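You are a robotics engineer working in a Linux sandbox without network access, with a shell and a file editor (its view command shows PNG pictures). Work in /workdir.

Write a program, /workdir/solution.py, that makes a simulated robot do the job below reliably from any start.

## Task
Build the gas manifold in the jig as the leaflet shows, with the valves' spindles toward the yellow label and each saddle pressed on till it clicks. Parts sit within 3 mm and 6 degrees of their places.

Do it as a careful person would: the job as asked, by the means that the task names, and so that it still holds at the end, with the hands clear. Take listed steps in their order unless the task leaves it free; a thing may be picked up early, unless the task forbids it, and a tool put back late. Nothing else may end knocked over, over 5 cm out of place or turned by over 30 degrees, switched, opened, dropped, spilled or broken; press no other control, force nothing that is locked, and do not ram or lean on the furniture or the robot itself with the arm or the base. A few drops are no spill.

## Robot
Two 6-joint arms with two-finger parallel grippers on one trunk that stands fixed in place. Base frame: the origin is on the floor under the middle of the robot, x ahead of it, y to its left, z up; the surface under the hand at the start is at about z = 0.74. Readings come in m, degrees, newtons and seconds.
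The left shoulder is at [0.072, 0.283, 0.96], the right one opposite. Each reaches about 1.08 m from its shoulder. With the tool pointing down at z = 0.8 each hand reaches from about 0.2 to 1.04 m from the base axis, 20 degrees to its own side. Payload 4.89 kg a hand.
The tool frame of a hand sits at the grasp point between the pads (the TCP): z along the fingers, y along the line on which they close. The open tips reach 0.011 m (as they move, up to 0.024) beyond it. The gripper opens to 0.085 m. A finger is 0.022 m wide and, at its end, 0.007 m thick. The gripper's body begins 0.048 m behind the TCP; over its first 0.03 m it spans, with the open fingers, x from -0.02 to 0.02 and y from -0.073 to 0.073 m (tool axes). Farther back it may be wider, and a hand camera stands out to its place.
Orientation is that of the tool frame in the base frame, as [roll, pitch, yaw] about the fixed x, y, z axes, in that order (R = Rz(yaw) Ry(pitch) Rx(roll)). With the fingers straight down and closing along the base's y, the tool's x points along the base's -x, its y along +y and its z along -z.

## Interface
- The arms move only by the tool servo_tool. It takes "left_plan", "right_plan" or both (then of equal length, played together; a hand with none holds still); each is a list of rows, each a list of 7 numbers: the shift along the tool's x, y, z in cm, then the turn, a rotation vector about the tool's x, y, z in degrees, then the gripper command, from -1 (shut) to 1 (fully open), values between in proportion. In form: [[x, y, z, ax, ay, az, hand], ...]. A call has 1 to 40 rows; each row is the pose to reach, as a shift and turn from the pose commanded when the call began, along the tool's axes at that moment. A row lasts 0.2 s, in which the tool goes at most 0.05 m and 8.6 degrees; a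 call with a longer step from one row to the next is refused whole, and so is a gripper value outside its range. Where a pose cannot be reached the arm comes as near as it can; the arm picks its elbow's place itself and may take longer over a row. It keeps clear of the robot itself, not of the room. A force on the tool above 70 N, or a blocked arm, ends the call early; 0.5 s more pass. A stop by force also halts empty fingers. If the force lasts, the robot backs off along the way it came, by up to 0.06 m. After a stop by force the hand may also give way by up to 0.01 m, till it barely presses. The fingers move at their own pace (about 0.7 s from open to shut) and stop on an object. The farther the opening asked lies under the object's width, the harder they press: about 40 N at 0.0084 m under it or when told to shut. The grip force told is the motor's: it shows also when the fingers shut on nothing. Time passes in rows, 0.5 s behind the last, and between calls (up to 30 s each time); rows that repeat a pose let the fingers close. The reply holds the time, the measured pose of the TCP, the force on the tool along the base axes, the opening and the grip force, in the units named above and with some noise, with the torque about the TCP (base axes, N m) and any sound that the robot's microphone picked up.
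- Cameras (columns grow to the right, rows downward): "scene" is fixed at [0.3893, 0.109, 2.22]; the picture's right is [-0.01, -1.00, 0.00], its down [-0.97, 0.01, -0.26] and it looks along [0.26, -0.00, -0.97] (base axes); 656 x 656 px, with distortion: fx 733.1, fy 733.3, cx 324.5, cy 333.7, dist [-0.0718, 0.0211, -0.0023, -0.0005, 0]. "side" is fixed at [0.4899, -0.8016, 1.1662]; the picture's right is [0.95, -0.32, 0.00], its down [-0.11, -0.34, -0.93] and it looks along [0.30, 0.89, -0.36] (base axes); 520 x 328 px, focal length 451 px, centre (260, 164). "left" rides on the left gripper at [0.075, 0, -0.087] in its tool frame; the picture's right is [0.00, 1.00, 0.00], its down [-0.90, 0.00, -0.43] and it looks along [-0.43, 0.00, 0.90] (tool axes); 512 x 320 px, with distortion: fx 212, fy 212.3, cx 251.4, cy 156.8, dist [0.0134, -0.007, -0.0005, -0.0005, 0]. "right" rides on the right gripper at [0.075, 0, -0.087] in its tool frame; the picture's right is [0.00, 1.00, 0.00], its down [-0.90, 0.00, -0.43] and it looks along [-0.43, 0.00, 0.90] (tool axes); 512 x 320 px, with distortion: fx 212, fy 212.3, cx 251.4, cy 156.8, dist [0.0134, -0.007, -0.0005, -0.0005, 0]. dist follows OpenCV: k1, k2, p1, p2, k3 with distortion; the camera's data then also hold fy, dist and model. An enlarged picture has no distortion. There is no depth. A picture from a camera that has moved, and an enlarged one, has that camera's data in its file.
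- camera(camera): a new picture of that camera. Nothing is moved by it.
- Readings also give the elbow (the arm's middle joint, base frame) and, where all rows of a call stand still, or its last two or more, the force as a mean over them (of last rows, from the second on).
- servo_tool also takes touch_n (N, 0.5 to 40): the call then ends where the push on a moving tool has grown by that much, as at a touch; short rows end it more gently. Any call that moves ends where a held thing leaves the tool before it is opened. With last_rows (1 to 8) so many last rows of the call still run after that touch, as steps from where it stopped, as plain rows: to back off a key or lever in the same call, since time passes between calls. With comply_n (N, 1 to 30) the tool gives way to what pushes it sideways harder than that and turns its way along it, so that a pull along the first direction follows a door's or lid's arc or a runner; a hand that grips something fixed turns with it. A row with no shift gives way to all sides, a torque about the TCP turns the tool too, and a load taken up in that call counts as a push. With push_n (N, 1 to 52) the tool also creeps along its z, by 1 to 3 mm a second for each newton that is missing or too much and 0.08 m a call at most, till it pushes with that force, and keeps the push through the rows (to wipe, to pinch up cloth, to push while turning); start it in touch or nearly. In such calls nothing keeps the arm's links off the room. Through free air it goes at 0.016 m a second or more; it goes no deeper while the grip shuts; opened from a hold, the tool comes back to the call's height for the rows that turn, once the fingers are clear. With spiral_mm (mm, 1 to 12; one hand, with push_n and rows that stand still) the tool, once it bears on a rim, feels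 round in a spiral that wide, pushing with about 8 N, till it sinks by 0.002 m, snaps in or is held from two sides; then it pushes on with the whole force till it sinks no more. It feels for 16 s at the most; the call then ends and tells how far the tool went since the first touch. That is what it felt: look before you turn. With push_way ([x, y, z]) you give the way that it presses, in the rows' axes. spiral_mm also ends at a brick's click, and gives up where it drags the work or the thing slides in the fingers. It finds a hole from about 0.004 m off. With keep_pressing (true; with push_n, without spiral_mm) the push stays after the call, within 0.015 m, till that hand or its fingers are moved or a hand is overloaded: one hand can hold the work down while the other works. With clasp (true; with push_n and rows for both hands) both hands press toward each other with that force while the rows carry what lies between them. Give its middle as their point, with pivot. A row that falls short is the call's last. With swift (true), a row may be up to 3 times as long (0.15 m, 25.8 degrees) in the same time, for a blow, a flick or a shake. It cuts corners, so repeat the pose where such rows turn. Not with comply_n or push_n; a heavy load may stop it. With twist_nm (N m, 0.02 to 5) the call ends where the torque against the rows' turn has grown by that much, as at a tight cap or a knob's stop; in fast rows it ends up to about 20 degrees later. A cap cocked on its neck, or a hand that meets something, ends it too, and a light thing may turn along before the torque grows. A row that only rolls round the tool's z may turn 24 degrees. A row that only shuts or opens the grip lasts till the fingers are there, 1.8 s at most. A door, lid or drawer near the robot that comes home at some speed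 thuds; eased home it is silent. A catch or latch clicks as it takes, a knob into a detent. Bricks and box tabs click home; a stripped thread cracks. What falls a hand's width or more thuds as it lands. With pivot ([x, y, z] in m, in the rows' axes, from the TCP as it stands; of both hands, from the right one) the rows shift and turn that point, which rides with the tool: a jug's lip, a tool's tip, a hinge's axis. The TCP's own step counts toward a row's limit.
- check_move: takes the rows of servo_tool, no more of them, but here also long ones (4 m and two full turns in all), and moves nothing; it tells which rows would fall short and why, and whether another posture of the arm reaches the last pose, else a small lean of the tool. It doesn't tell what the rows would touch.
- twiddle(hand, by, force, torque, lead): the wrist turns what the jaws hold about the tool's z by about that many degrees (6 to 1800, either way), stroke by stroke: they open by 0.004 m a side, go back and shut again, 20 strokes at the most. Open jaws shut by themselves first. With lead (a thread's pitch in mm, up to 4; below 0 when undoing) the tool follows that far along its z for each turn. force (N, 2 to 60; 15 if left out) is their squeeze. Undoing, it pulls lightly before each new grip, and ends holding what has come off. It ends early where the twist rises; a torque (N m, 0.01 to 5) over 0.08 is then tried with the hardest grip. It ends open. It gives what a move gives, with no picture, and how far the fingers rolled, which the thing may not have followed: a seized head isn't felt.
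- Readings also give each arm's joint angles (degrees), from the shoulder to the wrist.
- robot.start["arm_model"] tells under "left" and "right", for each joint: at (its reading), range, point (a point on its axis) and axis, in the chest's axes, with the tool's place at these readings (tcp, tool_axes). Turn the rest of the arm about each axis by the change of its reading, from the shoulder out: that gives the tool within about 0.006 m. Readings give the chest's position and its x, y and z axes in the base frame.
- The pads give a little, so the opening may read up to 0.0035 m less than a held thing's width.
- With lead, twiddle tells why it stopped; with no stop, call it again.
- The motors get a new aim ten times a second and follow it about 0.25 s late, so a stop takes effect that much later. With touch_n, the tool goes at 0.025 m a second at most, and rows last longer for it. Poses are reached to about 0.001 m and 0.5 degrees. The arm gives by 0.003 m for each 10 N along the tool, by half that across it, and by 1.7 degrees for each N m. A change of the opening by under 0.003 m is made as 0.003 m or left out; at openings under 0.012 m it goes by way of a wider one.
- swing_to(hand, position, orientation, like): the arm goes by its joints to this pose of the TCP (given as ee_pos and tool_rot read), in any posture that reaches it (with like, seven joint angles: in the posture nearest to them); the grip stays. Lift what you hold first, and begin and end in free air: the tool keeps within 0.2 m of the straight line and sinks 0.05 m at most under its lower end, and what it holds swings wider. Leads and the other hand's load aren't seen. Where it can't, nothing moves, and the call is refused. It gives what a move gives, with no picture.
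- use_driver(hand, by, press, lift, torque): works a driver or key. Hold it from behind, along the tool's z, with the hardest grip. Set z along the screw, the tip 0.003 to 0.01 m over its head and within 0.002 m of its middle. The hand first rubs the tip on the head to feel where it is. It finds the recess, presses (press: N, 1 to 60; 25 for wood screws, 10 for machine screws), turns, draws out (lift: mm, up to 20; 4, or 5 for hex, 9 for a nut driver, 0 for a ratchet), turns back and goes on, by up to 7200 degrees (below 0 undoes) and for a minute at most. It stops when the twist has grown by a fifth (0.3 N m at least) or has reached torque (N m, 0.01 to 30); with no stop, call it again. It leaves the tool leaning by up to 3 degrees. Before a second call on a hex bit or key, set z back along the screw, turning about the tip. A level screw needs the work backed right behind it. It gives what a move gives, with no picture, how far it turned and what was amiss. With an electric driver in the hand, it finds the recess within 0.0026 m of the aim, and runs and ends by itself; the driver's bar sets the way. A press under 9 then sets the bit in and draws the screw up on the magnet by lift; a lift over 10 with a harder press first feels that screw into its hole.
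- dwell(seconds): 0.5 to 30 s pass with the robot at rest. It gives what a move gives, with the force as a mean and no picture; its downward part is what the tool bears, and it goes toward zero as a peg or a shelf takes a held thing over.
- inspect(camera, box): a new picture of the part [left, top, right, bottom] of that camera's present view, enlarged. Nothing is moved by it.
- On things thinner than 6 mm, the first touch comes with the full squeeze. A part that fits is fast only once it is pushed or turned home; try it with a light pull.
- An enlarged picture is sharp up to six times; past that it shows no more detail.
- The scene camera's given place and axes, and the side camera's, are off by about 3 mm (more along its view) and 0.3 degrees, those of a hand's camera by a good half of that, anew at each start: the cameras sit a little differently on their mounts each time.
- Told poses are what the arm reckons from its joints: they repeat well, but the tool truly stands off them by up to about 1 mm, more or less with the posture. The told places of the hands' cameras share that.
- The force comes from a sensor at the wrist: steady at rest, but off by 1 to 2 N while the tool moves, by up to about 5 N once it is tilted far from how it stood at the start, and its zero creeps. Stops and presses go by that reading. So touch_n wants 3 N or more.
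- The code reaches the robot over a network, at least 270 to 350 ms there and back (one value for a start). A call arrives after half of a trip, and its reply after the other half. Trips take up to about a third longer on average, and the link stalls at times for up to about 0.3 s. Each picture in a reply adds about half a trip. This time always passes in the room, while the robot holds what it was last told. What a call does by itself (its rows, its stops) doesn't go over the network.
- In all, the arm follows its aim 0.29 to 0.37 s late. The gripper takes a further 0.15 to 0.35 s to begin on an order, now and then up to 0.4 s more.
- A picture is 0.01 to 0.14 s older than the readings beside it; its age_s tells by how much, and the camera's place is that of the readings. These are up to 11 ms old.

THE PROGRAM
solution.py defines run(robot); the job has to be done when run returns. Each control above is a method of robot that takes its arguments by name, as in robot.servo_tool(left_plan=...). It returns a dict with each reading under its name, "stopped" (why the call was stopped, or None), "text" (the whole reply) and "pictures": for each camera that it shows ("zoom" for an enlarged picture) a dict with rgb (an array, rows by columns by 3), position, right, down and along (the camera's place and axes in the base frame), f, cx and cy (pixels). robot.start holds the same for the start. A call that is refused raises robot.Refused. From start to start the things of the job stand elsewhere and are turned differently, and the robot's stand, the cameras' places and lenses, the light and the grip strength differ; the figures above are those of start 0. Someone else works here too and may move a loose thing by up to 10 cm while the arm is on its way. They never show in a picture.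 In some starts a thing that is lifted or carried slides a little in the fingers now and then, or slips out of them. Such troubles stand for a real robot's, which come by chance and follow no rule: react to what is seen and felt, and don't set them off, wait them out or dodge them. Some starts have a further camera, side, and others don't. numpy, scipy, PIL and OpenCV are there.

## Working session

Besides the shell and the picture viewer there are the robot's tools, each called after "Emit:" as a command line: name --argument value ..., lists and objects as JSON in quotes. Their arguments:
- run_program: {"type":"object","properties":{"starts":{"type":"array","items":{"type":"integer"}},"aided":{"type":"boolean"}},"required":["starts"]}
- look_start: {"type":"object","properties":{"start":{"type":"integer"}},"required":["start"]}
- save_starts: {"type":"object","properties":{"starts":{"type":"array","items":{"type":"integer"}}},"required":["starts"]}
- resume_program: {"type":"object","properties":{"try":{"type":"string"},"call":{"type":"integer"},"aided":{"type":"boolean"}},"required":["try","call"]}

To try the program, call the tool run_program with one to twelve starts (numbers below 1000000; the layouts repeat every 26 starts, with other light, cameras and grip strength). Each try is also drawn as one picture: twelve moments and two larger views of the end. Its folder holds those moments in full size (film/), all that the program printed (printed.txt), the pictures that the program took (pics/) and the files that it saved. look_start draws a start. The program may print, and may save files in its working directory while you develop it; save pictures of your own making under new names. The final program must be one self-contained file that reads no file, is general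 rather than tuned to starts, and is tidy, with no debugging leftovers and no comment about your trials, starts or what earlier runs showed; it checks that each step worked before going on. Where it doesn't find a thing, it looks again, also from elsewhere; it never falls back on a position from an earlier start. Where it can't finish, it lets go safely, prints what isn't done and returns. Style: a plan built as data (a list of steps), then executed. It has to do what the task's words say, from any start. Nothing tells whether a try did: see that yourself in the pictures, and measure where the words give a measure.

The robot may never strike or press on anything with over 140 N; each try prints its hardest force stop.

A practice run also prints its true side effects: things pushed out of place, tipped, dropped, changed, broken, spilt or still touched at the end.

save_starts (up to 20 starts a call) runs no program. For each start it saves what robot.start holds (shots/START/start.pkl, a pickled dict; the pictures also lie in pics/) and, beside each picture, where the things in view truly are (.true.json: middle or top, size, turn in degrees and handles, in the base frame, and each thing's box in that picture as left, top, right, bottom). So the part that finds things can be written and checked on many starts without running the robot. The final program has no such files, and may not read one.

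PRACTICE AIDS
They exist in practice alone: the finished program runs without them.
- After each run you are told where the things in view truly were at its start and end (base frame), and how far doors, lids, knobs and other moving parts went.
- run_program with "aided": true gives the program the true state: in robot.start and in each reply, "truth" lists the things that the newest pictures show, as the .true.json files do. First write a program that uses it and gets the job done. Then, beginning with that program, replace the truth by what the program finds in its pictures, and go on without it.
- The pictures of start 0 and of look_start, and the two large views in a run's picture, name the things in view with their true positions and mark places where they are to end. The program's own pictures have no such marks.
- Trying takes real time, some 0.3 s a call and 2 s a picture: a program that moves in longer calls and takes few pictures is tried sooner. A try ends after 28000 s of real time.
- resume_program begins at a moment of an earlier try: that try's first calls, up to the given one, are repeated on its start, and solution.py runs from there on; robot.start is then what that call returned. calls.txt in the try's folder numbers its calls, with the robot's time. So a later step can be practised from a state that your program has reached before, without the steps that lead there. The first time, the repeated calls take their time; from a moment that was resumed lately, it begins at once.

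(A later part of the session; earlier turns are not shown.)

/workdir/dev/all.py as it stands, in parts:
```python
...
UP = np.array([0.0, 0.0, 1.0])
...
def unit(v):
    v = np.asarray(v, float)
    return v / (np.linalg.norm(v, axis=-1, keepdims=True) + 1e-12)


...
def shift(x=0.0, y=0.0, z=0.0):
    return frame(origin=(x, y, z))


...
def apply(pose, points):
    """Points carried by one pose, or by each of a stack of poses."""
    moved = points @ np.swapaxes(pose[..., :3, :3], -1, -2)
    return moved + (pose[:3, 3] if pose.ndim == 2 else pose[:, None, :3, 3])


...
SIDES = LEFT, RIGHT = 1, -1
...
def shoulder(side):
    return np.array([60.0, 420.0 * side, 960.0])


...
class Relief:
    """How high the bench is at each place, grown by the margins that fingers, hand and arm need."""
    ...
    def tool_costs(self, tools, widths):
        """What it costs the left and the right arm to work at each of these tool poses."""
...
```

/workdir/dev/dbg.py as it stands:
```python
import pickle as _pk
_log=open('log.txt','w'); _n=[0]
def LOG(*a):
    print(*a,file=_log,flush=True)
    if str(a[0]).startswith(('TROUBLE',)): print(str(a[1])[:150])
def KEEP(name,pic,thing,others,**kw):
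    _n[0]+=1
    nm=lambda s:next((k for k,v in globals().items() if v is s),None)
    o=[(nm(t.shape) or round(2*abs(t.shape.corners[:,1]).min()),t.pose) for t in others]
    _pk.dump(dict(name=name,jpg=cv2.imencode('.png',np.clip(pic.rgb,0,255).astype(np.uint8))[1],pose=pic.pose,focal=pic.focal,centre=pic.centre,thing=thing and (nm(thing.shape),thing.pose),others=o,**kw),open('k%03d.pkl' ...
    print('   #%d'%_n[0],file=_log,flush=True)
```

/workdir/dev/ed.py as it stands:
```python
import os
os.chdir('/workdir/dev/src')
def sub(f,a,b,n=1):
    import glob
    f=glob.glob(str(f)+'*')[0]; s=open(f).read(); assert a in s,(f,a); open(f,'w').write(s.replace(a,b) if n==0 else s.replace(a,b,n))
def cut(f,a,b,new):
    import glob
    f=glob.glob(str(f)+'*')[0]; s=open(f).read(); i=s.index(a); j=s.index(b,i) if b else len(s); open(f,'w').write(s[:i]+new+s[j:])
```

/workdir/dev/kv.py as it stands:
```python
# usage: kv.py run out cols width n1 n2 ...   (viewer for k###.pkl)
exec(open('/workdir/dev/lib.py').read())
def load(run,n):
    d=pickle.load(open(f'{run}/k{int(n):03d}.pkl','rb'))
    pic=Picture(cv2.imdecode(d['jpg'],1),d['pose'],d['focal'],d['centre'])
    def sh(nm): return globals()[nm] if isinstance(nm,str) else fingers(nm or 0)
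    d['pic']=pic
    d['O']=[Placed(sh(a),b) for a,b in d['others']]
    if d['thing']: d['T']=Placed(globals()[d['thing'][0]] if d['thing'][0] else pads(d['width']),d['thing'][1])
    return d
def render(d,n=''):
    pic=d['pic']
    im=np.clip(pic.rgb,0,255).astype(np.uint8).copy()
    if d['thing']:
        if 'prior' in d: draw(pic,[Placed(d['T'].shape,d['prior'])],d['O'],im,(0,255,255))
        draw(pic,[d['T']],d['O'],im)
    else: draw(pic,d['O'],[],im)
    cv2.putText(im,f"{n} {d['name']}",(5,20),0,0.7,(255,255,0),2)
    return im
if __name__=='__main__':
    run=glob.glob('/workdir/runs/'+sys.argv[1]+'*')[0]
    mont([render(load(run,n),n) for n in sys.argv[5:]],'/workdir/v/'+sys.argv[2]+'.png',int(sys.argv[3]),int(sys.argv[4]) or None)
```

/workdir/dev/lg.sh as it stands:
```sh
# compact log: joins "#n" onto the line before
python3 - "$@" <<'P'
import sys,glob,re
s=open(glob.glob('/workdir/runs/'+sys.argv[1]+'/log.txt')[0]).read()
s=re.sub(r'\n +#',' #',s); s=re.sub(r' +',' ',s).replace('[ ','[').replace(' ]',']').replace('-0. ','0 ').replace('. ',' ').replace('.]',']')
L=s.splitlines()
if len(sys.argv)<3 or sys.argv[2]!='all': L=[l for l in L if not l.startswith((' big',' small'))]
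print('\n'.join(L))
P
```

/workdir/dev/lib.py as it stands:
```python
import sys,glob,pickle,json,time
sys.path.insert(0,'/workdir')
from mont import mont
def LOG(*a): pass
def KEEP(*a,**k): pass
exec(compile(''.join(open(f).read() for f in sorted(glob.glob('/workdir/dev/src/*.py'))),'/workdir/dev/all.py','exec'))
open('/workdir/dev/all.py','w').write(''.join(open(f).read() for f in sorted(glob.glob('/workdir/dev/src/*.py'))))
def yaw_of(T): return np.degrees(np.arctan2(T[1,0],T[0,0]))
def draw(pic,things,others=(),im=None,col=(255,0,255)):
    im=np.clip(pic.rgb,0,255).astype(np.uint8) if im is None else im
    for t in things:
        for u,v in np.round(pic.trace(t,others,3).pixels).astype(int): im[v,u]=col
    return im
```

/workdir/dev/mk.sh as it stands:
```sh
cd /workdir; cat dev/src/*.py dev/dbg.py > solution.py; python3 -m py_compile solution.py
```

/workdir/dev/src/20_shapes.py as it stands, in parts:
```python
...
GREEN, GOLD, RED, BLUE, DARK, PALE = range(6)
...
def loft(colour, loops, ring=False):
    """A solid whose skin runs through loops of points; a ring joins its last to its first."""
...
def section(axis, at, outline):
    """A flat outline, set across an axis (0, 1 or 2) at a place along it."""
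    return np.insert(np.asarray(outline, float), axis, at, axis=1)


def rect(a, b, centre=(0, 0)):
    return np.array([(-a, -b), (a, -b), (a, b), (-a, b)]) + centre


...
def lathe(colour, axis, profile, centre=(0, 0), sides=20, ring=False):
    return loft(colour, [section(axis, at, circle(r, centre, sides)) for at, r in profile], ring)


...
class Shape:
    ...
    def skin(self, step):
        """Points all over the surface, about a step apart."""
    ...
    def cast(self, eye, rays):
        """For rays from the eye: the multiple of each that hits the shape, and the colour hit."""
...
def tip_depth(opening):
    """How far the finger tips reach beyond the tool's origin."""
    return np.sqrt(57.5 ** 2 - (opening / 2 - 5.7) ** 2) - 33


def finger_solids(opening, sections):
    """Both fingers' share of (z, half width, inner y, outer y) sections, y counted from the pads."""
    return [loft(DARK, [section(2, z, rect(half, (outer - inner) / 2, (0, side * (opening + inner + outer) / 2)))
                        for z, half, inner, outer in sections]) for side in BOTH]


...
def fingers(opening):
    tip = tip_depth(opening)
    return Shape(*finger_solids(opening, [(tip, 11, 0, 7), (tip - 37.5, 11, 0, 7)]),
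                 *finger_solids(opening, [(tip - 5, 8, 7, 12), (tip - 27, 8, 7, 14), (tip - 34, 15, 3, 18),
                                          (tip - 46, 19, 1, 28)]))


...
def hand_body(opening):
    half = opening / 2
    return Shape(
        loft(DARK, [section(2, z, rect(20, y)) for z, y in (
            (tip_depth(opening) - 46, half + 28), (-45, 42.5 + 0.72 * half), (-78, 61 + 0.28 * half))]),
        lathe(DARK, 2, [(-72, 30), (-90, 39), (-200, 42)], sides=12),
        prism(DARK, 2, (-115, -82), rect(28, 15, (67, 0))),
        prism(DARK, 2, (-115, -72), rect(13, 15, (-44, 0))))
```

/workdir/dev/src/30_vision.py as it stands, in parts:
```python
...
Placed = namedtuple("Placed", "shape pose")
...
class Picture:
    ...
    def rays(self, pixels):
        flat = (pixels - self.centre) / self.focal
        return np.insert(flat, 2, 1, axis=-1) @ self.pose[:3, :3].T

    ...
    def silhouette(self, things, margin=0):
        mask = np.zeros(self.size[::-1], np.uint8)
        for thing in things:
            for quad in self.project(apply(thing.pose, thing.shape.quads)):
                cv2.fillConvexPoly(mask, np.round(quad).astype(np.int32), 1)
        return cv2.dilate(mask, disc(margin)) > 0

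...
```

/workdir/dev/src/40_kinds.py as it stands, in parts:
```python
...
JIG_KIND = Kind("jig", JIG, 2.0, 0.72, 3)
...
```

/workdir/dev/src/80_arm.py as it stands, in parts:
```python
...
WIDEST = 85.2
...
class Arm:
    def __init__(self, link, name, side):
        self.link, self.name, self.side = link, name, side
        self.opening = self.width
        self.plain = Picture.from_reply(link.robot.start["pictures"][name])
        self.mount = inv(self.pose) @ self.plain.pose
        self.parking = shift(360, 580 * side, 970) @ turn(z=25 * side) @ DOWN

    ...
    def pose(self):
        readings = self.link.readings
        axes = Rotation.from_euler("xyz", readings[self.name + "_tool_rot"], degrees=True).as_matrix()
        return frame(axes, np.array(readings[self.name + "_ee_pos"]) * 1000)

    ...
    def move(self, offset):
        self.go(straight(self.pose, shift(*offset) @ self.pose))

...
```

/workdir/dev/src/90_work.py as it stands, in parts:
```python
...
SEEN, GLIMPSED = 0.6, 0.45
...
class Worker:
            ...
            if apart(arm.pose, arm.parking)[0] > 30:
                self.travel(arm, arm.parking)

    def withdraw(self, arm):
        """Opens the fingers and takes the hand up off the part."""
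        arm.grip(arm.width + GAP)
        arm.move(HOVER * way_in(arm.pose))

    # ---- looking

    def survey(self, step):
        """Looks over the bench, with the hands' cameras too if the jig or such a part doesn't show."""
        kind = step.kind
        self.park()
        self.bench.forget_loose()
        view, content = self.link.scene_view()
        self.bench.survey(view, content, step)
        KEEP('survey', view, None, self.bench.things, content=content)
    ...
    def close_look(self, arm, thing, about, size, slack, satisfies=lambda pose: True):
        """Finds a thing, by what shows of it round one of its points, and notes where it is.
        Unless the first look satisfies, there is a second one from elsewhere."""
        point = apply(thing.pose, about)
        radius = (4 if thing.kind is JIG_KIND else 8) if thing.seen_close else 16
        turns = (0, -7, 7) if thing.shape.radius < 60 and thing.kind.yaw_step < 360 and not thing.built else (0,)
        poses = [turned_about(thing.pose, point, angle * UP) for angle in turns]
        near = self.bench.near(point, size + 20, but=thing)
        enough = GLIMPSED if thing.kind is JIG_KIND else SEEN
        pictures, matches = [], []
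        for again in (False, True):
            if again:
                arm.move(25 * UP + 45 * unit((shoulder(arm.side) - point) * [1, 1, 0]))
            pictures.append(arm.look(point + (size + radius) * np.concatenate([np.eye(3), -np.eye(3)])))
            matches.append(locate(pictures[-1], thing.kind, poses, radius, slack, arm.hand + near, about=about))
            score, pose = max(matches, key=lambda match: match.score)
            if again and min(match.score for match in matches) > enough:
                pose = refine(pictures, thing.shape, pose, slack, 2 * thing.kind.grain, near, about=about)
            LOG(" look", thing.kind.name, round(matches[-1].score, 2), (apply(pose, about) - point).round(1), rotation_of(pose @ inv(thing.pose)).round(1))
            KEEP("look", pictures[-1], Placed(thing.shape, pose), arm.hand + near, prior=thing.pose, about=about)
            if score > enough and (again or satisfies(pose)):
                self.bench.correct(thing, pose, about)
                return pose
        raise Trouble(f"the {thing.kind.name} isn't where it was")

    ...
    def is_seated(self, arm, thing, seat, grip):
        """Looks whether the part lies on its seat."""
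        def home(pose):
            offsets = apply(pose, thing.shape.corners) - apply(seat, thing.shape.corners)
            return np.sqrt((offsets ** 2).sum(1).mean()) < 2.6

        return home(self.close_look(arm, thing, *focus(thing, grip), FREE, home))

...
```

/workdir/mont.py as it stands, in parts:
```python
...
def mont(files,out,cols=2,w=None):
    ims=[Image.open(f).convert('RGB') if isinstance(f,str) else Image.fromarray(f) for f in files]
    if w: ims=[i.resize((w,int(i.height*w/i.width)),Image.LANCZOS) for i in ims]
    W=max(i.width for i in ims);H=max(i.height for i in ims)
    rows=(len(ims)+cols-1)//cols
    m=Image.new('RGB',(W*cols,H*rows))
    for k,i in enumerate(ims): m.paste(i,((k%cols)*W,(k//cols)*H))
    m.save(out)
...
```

Emit:
run_program --starts '[0,1,2]'

```text
start 0: the program ran to its end; ended at 662 s after 281 calls; force stops 0; side effects: none; picture: runs/014_start0/film.png
truly, at the start (base frame, m): short manifold pipe middle [0.698, 0.062, 0.769], turned 78.0 degrees; clip-on valve middle [1.06, 0.408, 0.758], turned -36.0 degrees; valve seal middle [0.943, -0.229, 0.762], turned -100.0 degrees; clip-on valve middle [0.727, 0.382, 0.758], turned 63.0 degrees; valve seal middle [0.936, -0.271, 0.762], turned -100.0 degrees; clip-on valve middle [0.891, 0.565, 0.758], turned -138.0 degrees; valve seal middle [0.928, -0.312, 0.762], turned -100.0 degrees; clip-on valve middle [0.897, 0.378, 0.758], turned 7.0 degrees; valve seal middle [0.921, -0.353, 0.762], turned -100.0 degrees; spring saddle middle [0.682, -0.208, 0.748], turned 107.0 degrees; spring saddle middle [0.951, 0.029, 0.748], turned 62.0 degrees; spring saddle middle [0.92, -0.029, 0.748], turned 4.0 degrees; spring saddle middle [0.935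, -0.126, 0.748], turned 115.0 degrees; seal board middle [0.932, -0.291, 0.751], turned -100.0 degrees
truly, at the end (base frame, m): short manifold pipe middle [0.83, 0.053, 0.813], turned -90.0 degrees; clip-on valve middle [0.82, -0.013, 0.774], turned -90.0 degrees; valve seal middle [0.83, 0.137, 0.784], turned -44.0 degrees; clip-on valve middle [0.819, 0.212, 0.774], turned -90.0 degrees; valve seal middle [0.83, 0.211, 0.784], turned 24.0 degrees; clip-on valve middle [0.82, 0.062, 0.774], turned -90.0 degrees; valve seal middle [0.831, 0.062, 0.784], turned -81.0 degrees; clip-on valve middle [0.819, 0.137, 0.774], turned -90.0 degrees; valve seal middle [0.831, -0.013, 0.784], turned 42.0 degrees; spring saddle middle [0.83, 0.212, 0.791], turned -90.0 degrees; spring saddle middle [0.83, 0.137, 0.791], turned -90.0 degrees; spring saddle middle [0.831, -0.013, 0.791], turned 90.0 degrees; spring saddle middle [0.831, 0.062, 0.791], turned 90.0 degrees

start 1: the program ran to its end; ended at 732 s after 304 calls; force stops 0; side effects: none; picture: runs/014_start1/film.png
truly, at the start (base frame, m): short manifold pipe middle [0.722, -0.045, 0.769], turned -90.0 degrees; clip-on valve middle [1.039, 0.305, 0.758], turned 139.0 degrees; valve seal middle [0.922, -0.248, 0.762], turned -84.0 degrees; clip-on valve middle [0.943, 0.233, 0.758], turned -178.0 degrees; valve seal middle [0.927, -0.29, 0.762], turned -84.0 degrees; clip-on valve middle [0.757, 0.41, 0.758], turned -48.0 degrees; valve seal middle [0.931, -0.332, 0.762], turned -84.0 degrees; clip-on valve middle [0.922, 0.099, 0.758], turned -24.0 degrees; valve seal middle [0.935, -0.374, 0.762], turned -84.0 degrees; spring saddle middle [0.806, -0.309, 0.748], turned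 -170.0 degrees; spring saddle middle [1.029, -0.294, 0.748], turned -91.0 degrees; spring saddle middle [0.745, -0.445, 0.748], turned 80.0 degrees; spring saddle middle [0.776, -0.372, 0.748], turned -138.0 degrees
truly, at the end (base frame, m): short manifold pipe middle [0.829, -0.045, 0.813], turned -90.0 degrees; clip-on valve middle [0.819, -0.112, 0.774], turned -90.0 degrees; clip-on valve middle [0.82, 0.037, 0.774], turned -90.0 degrees; valve seal middle [0.831, 0.112, 0.784], turned 171.0 degrees; clip-on valve middle [0.82, 0.112, 0.774], turned -90.0 degrees; valve seal middle [0.83, -0.038, 0.784], turned -68.0 degrees; clip-on valve middle [0.819, -0.038, 0.774], turned -90.0 degrees; valve seal middle [0.831, 0.037, 0.784], turned -57.0 degrees; spring saddle middle [0.83, -0.038, 0.791], turned 90.0 degrees; spring saddle middle [0.831, 0.037, 0.791], turned -90.0 degrees; spring saddle middle [0.831, 0.112, 0.791], turned -90.0 degrees; spring saddle middle [0.83, -0.112, 0.791], turned 90.0 degrees
pipe on the valves: the pipe isn't where it was

start 2: the program crashed; ended at 1 s after 2 calls; force stops 0; side effects: none; picture: runs/014_start2/film.png
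truly, at the start (base frame, m): short manifold pipe middle [0.689, 0.205, 0.769], turned 97.0 degrees; clip-on valve middle [0.72, 0.542, 0.758], turned -35.0 degrees; valve seal middle [0.932, -0.228, 0.762], turned -72.0 degrees; clip-on valve middle [0.958, 0.327, 0.758], turned -35.0 degrees; valve seal middle [0.946, -0.267, 0.762], turned -72.0 degrees; clip-on valve middle [0.808, 0.448, 0.758], turned 70.0 degrees; valve seal middle [0.959, -0.307, 0.762], turned -72.0 degrees; clip-on valve middle [0.95, 0.22, 0.758], turned 143.0 degrees; valve seal middle [0.972, -0.347, 0.762], turned -72.0 degrees; spring saddle middle [0.822, -0.269, 0.748], turned 119.0 degrees; spring saddle middle [0.747, -0.095, 0.748], turned -47.0 degrees; spring saddle middle [0.736, -0.152, 0.748], turned 101.0 degrees; spring saddle middle [1.0, -0.042, 0.748], turned 17.0 degrees
truly, at the end (base frame, m): short manifold pipe middle [0.689, 0.205, 0.769], turned 97.0 degrees; clip-on valve middle [0.72, 0.542, 0.758], turned -35.0 degrees; valve seal middle [0.932, -0.228, 0.762], turned -72.0 degrees; clip-on valve middle [0.958, 0.327, 0.758], turned -35.0 degrees; valve seal middle [0.946, -0.267, 0.762], turned -72.0 degrees; clip-on valve middle [0.808, 0.448, 0.758], turned 70.0 degrees; valve seal middle [0.959, -0.307, 0.762], turned -72.0 degrees; clip-on valve middle [0.95, 0.22, 0.758], turned 143.0 degrees; valve seal middle [0.972, -0.347, 0.762], turned -72.0 degrees; spring saddle middle [0.822, -0.269, 0.748], turned 119.0 degrees; spring saddle middle [0.747, -0.095, 0.748], turned -47.0 degrees; spring saddle middle [0.736, -0.152, 0.748], turned 101.0 degrees; spring saddle middle [1.0, -0.042, 0.748], turned 17.0 degrees
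Stopped: servo_tool was refused: 1.0023 is not a number from -1 to 1. Not done: valve 1 in its nest, valve 2 in its nest, valve 3 in its nest, valve 4 in its nest, seal 1 on its spigot, seal 2 on its spigot, seal 3 on its spigot, seal 4 on its spigot, pipe on the valves, saddle 1 clicked on, saddle 2 clicked on, saddle 3 clicked on, saddle 4 clicked on.
Traceback (most recent call last):
  File "solution.py", line 1122, in call
    reply = getattr(self.robot, control)(**arguments)
Refused: 1.0023 is not a number from -1 to 1

The above exception was the direct cause of the following exception:

Traceback (most recent call last):
  File "solution.py", line 1529, in run
    worker.park()
    ~~~~~~~~~~~^^
  File "solution.py", line 1296, in park
    self.travel(arm, arm.parking)
    ~~~~~~~~~~~^^^^^^^^^^^^^^^^^^
  File "solution.py", line 1291, in travel
    arm.go(Relief(self.bench, load).path(arm.side, arm.pose, pose, width, points), opening)
    ~~~~~~^^^^^^^^^^^^^^^^^^^^^^^^^^^^^^^^^^^^^^^^^^^^^^^^^^^^^^^^^^^^^^^^^^^^^^^^^^^^^^^^^
  File "solution.py", line 1198, in go
    self.play([*rows, rows[-1]], opening)
    ~~~~~~~~~^^^^^^^^^^^^^^^^^^^^^^^^^^^^
  File "solution.py", line 1185, in play
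    stopped = self.link.call("servo_tool", **{self.name + "_plan": np.round(rows, 4).tolist()}, **options)["stopped"]
              ~~~~~~~~~~~~~~^^^^^^^^^^^^^^^^^^^^^^^^^^^^^^^^^^^^^^^^^^^^^^^^^^^^^^^^^^^^^^^^^^^^^^^^^^^^^^
  File "solution.py", line 1124, in call
    raise Trouble(f"{control} was refused: {refusal}") from refusal
<run_path>.Trouble: servo_tool was refused: 1.0023 is not a number from -1 to 1
```

```bash
cd /workdir && cp solution.py dev/good014.py; sh dev/lg.sh 014_start0 | awk '/seal 1/{p=1} p' | cut -c1-100 | grep -v shut; sh dev/lg.sh 014_start1 | awk '/pipe on/{p=1} p' | cut -c1-100 | grep -v shut
```

```text
LEG t 160.7 seal 1 on its spigot R [935 -269] w 15.6 c 2.5 tilt [30 30] 
 look seal 1.21 [1.2 -3 0] [0 0 1.3] #18
 hand 1.15 [-0.7 0.3 0.2] [-0.1 -4.1 -0] 15.1 #19
 look valve 1.24 [-0.1 -0.4 -0.2] [-0.2 0 0] #20
 lowered False [0 0.2 -1.2] [0.0, -0.5, 0.6]
 look seal 1.12 [0.3 -0.3 0.1] [-0.3 0.3 -0] #21
LEG t 205.9 seal 2 on its spigot R [944 -231] w 15.6 c 2.5 tilt [30 30] 
 look seal 1.21 [-0.1 0.4 -0] [0 0.1 -0.9] #22
 hand 1.04 [-1 -0.1 0.5] [-0.1 2.4 -0] 13.9 #23
 look valve 1.31 [-0.6 0.3 -0.2] [-0.2 0 -0] #24
 lowered False [0.5 0.3 -1.6] [-0.6, -0.1, 0.1]
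 look seal 1.03 [0.5 -0.1 0.2] [-3.3 0.3 0.5] #25
LEG t 233.0 seal 3 on its spigot R [929 -313] w 15.6 c 2.5 tilt [30 30] 
 look seal 1.22 [-0.4 -0.7 -0] [0 0 1.2] #26
 hand 1.11 [0.4 0.1 0.6] [-0.1 2 -0.2] 14.5 #27
 look valve 1.29 [0.6 -1.2 0] [-0.2 0 0.3] #28
 lowered False [0.5 0.3 -1.4] [-0.9, -0.2, 0.0]
 look seal 1.1 [-0.3 0.5 0.2] [-1.8 2.2 -0] #29
LEG t 259.7 seal 4 on its spigot R [921 -355] w 15.6 c 2.5 tilt [30 30] 
 look seal 1.21 [0.2 0.8 0] [0.1 0.1 -1.6] #30
 hand 1.1 [-0.2 0 0.1] [0.1 -3.4 0] 15.6 #31
 look valve 1.43 [0.6 -0.6 -0.1] [-0.3 0 0.1] #32
 lowered False [-0.2 -0.1 -1.5] [-0.4, 0.3, -0.4]
 look seal 1.11 [-0.1 -0.1 0] [-2.3 -1.9 -0.1] #33
LEG t 297.2 pipe on the valves L [689 15] w 16.24 c 0.1 tilt [0 0] 
 look pipe 1.02 [-1.2 1.2 -0.1] [0 0 -0.3] #34
 hand 0.69 [-1.7 0.2 -2.7] [0 -11.5 0.2] 16.8 #35
 look jig 0.84 [-0.2 0.1 0.2] [0 0 -0] #36
 lowered True [0.5 0.5 4.2] [-0.4, 0.5, -1.0]
 look pipe 0.95 [0.2 -1.7 -0.2] [-0.4 -0.1 -0.2] #37
LEG t 340.9 saddle 1 clicked on R [674 -194] w 25.6 c 5.7 tilt [-45 45] 
 look saddle 1.38 [0.6 -1.3 -0] [-0.1 0 -0.1] #38
 hand 0.78 [-0.4 0 0.1] [-0.2 -0.1 -0] 25.2 #39
 look jig 0.73 [-0.5 -0.4 -0.2] [0 0 -0] #40
 lowered True [0 0.1 2] [-0.4, 0.1, 1.3]
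 !! ['heard: snap'] stopped in row 15 (right hand): the force on the tool changed by as much as was 
 press 20 811.5
LEG t 387.4 saddle 2 clicked on R [955 41] w 25.6 c 11.5 tilt [-30 60] [700 330]
 look saddle 1.34 [0.7 1.5 0.1] [-0.1 0 0.7] #41
 hand 0.94 [-0.8 0 0.5] [0.2 -0.1 0.3] 25.7 #42
 lowered False [-0.1 0.1 -0.3] [-0.7, -0.3, 3.1]
LEG t 420.8 saddle 2 clicked on L [700 330] w 25.6 c 2.0 tilt [15 15] 
 look saddle 1.2 [-0.2 -0.1 0.1] [-0.1 0.1 0.1] #43
 hand 0.6 [0 0.3 0.3] [0.7 -0.7 0.2] 25.7 #44
 look jig 0.83 [-0.1 -0.4 -0.1] [0 0 0.1] #45
 lowered True [-0.2 -0.5 0.9] [0.8, -0.2, 0.6]
 !! ['heard: snap'] stopped in row 14 (left hand): the force on the tool changed by as much as was a
 press 20 806.8
LEG t 460.4 saddle 3 clicked on R [926 -113] w 25.6 c 11.9 tilt [15 15] [700 125]
 look saddle 1.28 [0.3 -0.7 0.1] [-0.2 -0.1 -0.1] #46
 hand 0.89 [-0.2 0 -0.6] [0.2 0.1 -0.1] 25.7 #47
 lowered False [0.1 -0.2 0.2] [-1.4, 0.9, 3.2]
LEG t 510.5 saddle 3 clicked on L [700 125] w 25.6 c 5.4 tilt [60 -30] 
 look saddle 1.39 [-0.3 -0.2 0] [0 0.1 0.3] #48
 hand 0.64 [2.4 0.4 2.8] [-0.1 -4.8 0.1] 25.2 #49
 look jig 0.58 [0.9 0.5 -0.1] [0 0 -0.1] #50
 lowered True [0.5 0.1 2.5] [-2.0, -0.2, -0.1]
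 !! ['heard: snap'] stopped in row 14 (left hand): the force on the tool changed by as much as was a
 press 20 814.4
LEG t 557.1 saddle 4 clicked on R [936 -26] w 25.6 c 12.7 tilt [-15 -15] [713 28]
 look saddle 1.25 [-0.3 0.4 0.1] [-0.1 0.1 0.6] #51
 hand 1.06 [0.6 0 0.1] [0.3 0.3 -0.1] 26.0 #52
 lowered True [0.7 -0.1 0.1] [-0.1, 0.6, 0.5]
LEG t 608.2 saddle 4 clicked on L [713 28] w 25.6 c 5.5 tilt [60 -30] 
 look saddle 1.31 [0.5 -0.2 0] [0.1 0 -0.4] #53
 hand 0.75 [2 0.3 2.4] [0 -4 0.1] 25.2 #54
 look jig 0.52 [0.2 0.2 0.3] [0 0 -0.1] #55
 lowered True [-0.2 0.2 2.3] [-2.8, 0.6, -0.4]
 !! ['heard: snap'] stopped in row 14 (left hand): the force on the tool changed by as much as was a
 press 20 814.0
LEG t 317.4 pipe on the valves R [721 -1] w 16.24 c 0.1 tilt [0 0] 
 look pipe 0.98 [0.1 2.1 -0.4] [0 0 -0.1] #36
 hand 0.67 [-0.7 0 0.5] [0 -0.7 -0] 16.8 #37
 look jig 0.84 [-1.4 0.4 0.3] [0 0 0] #38
 lowered True [0.8 0.4 0.5] [0.5, -0.7, -1.7]
 look pipe 0.83 [0.5 0.4 -1] [1.4 0 -0.1] #39
 look pipe 0.72 [0 0.3 -1.1] [1.7 -10.7 -0.1] #40
LEG t 352.4 pipe on the valves R [831 1] w 16.24 c 0.5 tilt [16 15] 
 look pipe 0.89 [0.4 0.4 -0.7] [-0.9 -0.3 0.4] #41
 look pipe 0.59 [0.4 0.4 -0.7] [-0.9 -0.3 0.4] #42
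 look pipe 0.43 [-0.2 0 0] [0 0 -0.2] #43
 look pipe 0.51 [0.8 0.2 -0.2] [0 0 -0.1] #44
TROUBLE pipe on the valves: the pipe isn't where it was
 seated? 0.89
LEG t 366.0 pipe on the valves L [828 2] w 16.24 c -0.1 tilt [15 15] 
 look pipe 0.87 [1.1 -1.4 -0.3] [-1 0.2 -0.3] #46
 look pipe 0.71 [1.2 -1.5 -0.2] [-0.7 -0.4 -0.4] #47
LEG t 404.0 saddle 1 clicked on R [746 -430] w 25.6 c 5.4 tilt [60 -30] 
 look saddle 1.35 [-1.8 1.6 0.1] [0 -0.1 0.8] #48
 hand 1.0 [-0.3 -0.1 0.2] [0.2 0 -0.1] 25.4 #49
 look jig 0.64 [1.3 -1.4 0] [0 0 0.1] #50
 lowered False [0.5 -0.3 0.5] [-0.3, -1.3, 2.1]
 !! ['heard: snap'] stopped in row 16 (right hand): the force on the tool changed by as much as was 
 press 20 806.6
LEG t 449.4 saddle 2 clicked on R [1031 -308] w 35.9 c 17.6 tilt [30 30] [692 -227]
 look saddle 1.19 [0.3 -1.1 -0.1] [0 0 0.2] #51
 hand 1.07 [-0.1 0.1 0.6] [0.3 0.2 0.5] 35.9 #52
 lowered True [0.6 0.3 -0] [-1.0, -0.2, 1.1]
LEG t 500.0 saddle 2 clicked on R [692 -227] w 25.6 c 5.4 tilt [60 -30] 
 look saddle 1.31 [0.4 1.1 0.1] [0 0.1 0.6] #53
 hand 0.91 [0.1 0.1 0.4] [0.2 0.7 -0.1] 25.4 #54
 look jig 0.78 [0 0.4 -0.1] [0 0 -0] #55
 lowered True [0.2 0.2 0.7] [0.7, -1.5, 0.7]
 !! ['heard: snap'] stopped in row 15 (right hand): the force on the tool changed by as much as was 
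 press 20 808.3
LEG t 538.9 saddle 3 clicked on R [791 -315] w 25.6 c 11.2 tilt [0 0] [710 -275]
 look saddle 1.25 [0.2 1.6 -0] [0.1 0 -0.4] #56
 hand 1.16 [0.4 0.1 0.6] [0.5 0.5 0.2] 26.1 #57
 lowered True [0.3 0 -0.6] [0.5, -0.3, 1.0]
LEG t 586.1 saddle 3 clicked on L [710 -275] w 25.6 c 5.4 tilt [60 -30] 
 look saddle 1.31 [0.1 -0.8 0] [0 0 -0.1] #58
 hand 0.73 [-0.4 0.1 0.5] [0.2 0.1 -0.2] 25.4 #59
 look jig 0.61 [-0.3 -0.2 -0.1] [0 0 -0.2] #60
 lowered True [0 -0.8 2] [-1.2, 0.2, 3.1]
 !! ['heard: snap'] stopped in row 15 (left hand): the force on the tool changed by as much as was a
 press 20 809.1
LEG t 631.9 saddle 4 clicked on R [767 -383] w 25.6 c 11.0 tilt [0 0] [762 -357]
 look saddle 1.19 [-0.1 0.1 -0] [0.1 0 0.1] #61
 hand 1.08 [0.1 -0.1 0.5] [0.1 0.6 -0] 26.1 #62
 lowered False [-0.4 -0.1 -0.5] [-0.6, -0.1, 3.5]
LEG t 686.0 saddle 4 clicked on R [762 -357] w 25.6 c 5.4 tilt [60 -30] 
 look saddle 1.39 [-0.8 0.6 0.1] [0 0 0.4] #63
 hand 0.82 [-0.5 0 -0.1] [0.2 0.3 0.3] 25.4 #64
 look jig 0.54 [-0.3 0.9 -0.2] [0 0 0] #65
 lowered True [0.2 0.2 1.6] [-0.8, -0.1, 1.8]
 !! ['heard: snap'] stopped in row 14 (right hand): the force on the tool changed by as much as was 
 press 20 807.8
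```

View /workdir/runs/014_start0/film.png

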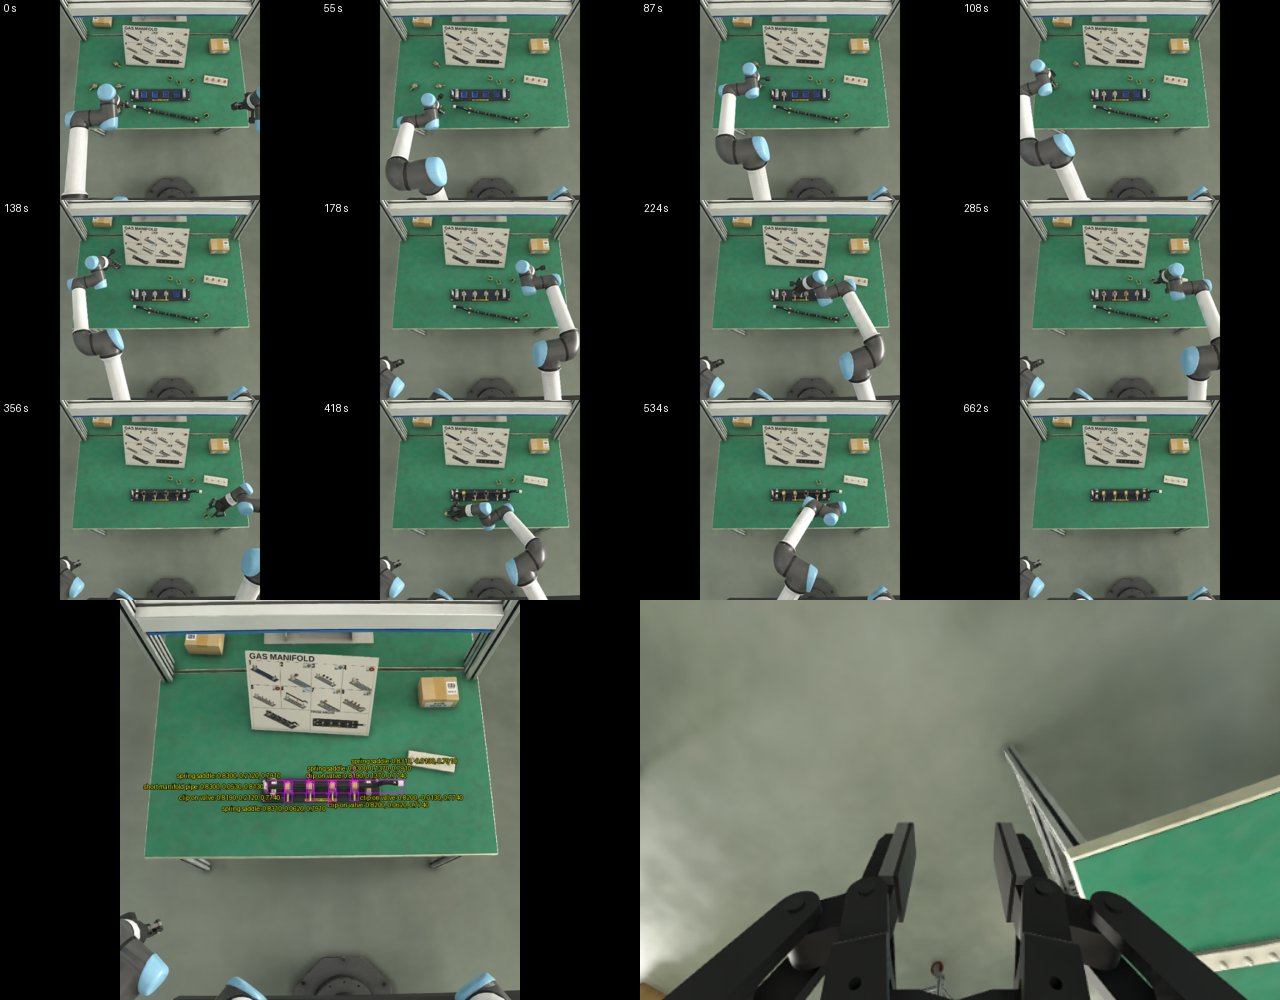

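```bash
cd /workdir && python3 dev/kv.py 014_start1 a 3 0 36 37 39 40 41 42 43 46 47; python3 dev/kv.py 014_start0 b 3 0 35 37 49
```

```text
(no output)
```

View /workdir/v/a.png

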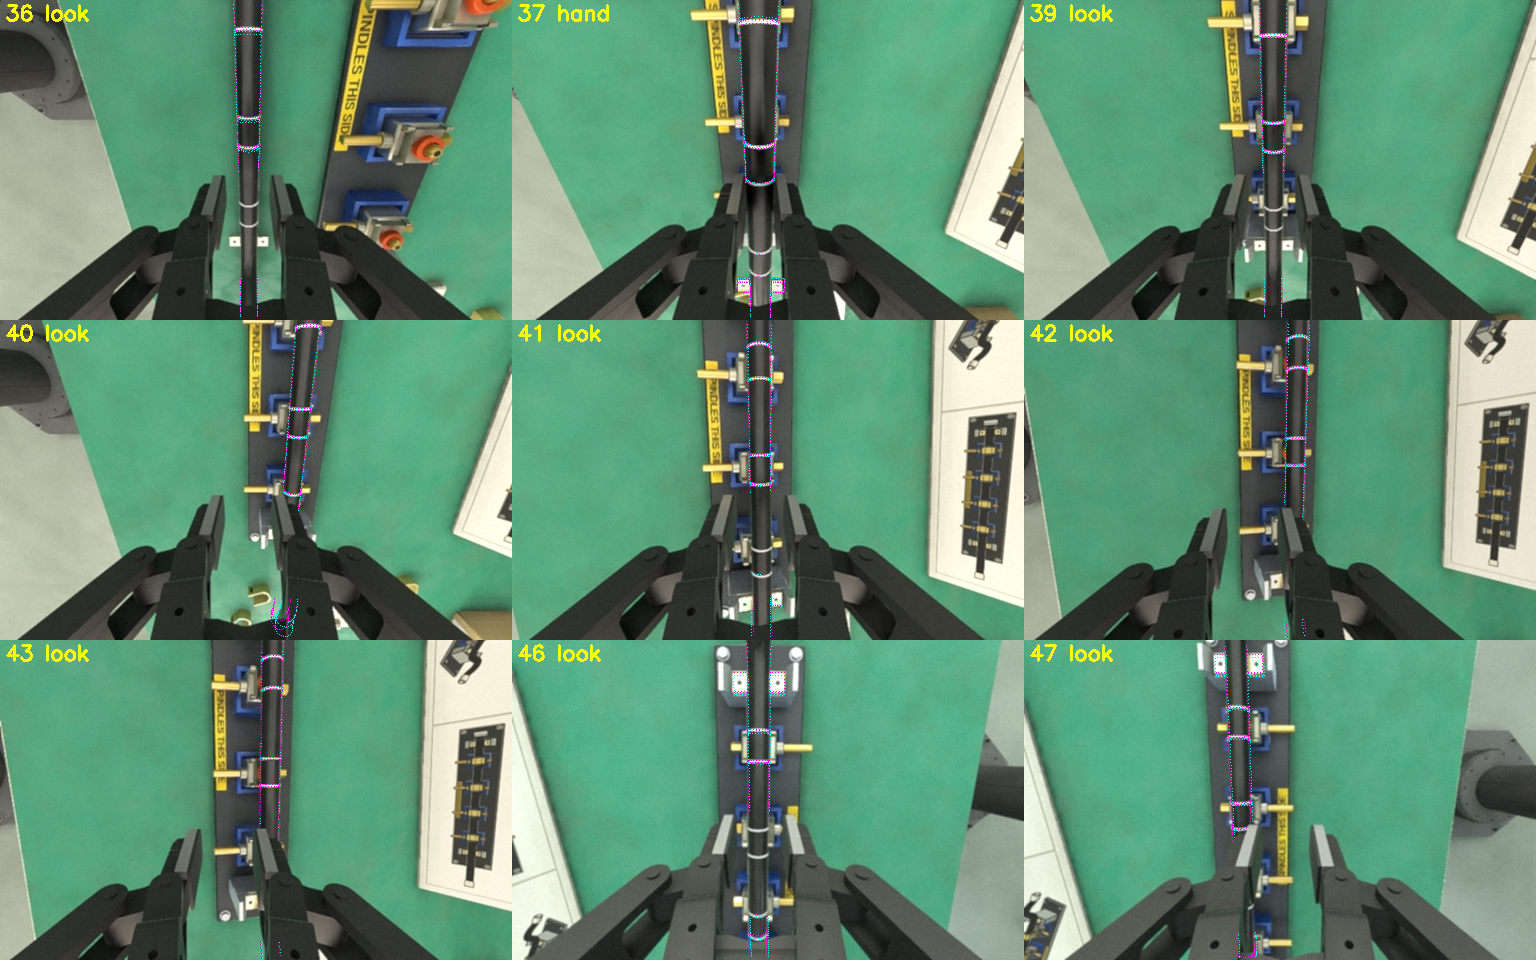

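View /workdir/v/b.png

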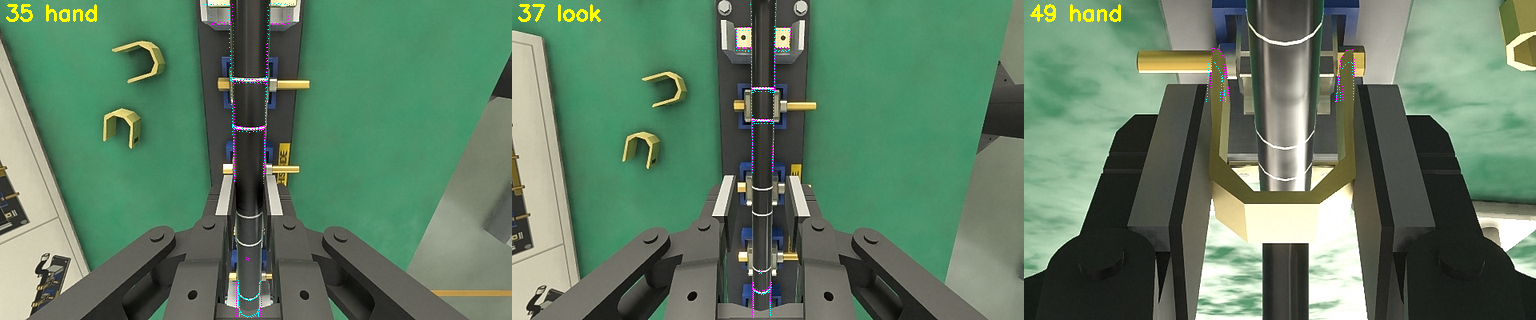

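```bash
cd /workdir && cat > /tmp/e.py <<'EOF'
exec(open('/workdir/dev/ed.py').read())
cut(20,"        loft(DARK, [section(2, z, rect(20, y)) for z, y in (","        lathe(DARK, 2, [(-72",'''        *finger_solids(opening, [(tip_depth(opening) - 46, 20, 1, 28), (-52, 20, 3 - 0.6 * half, 46.5 - 0.37 * half)]),
        loft(DARK, [section(2, z, rect(20, y)) for z, y in ((-52, 46.5 + 0.63 * half), (-78, 61 + 0.28 * half))]),
''')
sub(80,"self.opening = self.width\n","self.opening = WIDEST\n")
sub(90,"enough = GLIMPSED if thing.kind is JIG_KIND else SEEN","enough = SEEN if thing.kind is not JIG_KIND else 0.3 if thing.seen_close else GLIMPSED")
sub(90,"arm.move(25 * UP + 45 * unit((shoulder(arm.side) - point) * [1, 1, 0]))","self.step_back(arm)")
sub(90,"    # ---- looking\n",'''    def step_back(self, arm):
        """Takes the hand up and aside, for a second view that the fingers don't hide."""
        back, inward = (unit(way * [1, 1, 0]) for way in (-arm.pose[:3, 0], shoulder(arm.side) - arm.pose[:3, 3]))
        offsets = [30 * UP + 55 * unit(way) for way in (back + 0.3 * inward, back + inward, inward)]
        tools = np.array([shift(*offset) @ arm.pose for offset in offsets])
        costs = Relief(self.bench).tool_costs(tools, np.full(3, arm.width))[SIDES.index(arm.side)]
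        arm.move(offsets[np.argmin(costs + [0, 1, 2])] if costs.min() < np.inf else 20 * UP)

    # ---- looking
''')
cut(90,"        def home(pose):","        return home(self",'''        points = thing.shape.skin(5)
        points = points[np.linalg.norm(points, axis=1) < 130]

        def home(pose):
            squares = ((apply(pose, points) - apply(seat, points)) ** 2).mean(0)
            return squares[:2].sum() < 2.4 ** 2 and squares[2] < 2.8 ** 2

''')
EOF
python3 /tmp/e.py && sh dev/mk.sh; cat > dev/c5.py <<'EOF'
exec(open('/workdir/dev/kv.py').read().split("if __name__")[0])
ims=[]
for run,n in (('014_start1',36),('014_start1',37),('012_start0',4),('014_start0',49)):
    d=load('/workdir/runs/'+run,n); p=d['pic']; T=d['O'][0].pose
    w=round(2*abs(d['O'][0].shape.corners[:,1]).min())
    m=p.silhouette([Placed(fingers(w),T)]).astype(int)
    yy,xx=np.mgrid[:320,:512]
    hit=np.isfinite(p.cast([Placed(fingers(w),T),Placed(hand_body(w),T)],p.rays(np.stack([xx,yy],-1).reshape(-1,2)))[0]).reshape(320,512)
    im=p.rgb.copy(); im[hit,0]+=70; ims.append(np.clip(im,0,255).astype(np.uint8))
mont(ims,'/workdir/v/a.png',2)
EOF
python3 dev/c5.py
```

```text
(no output)
```

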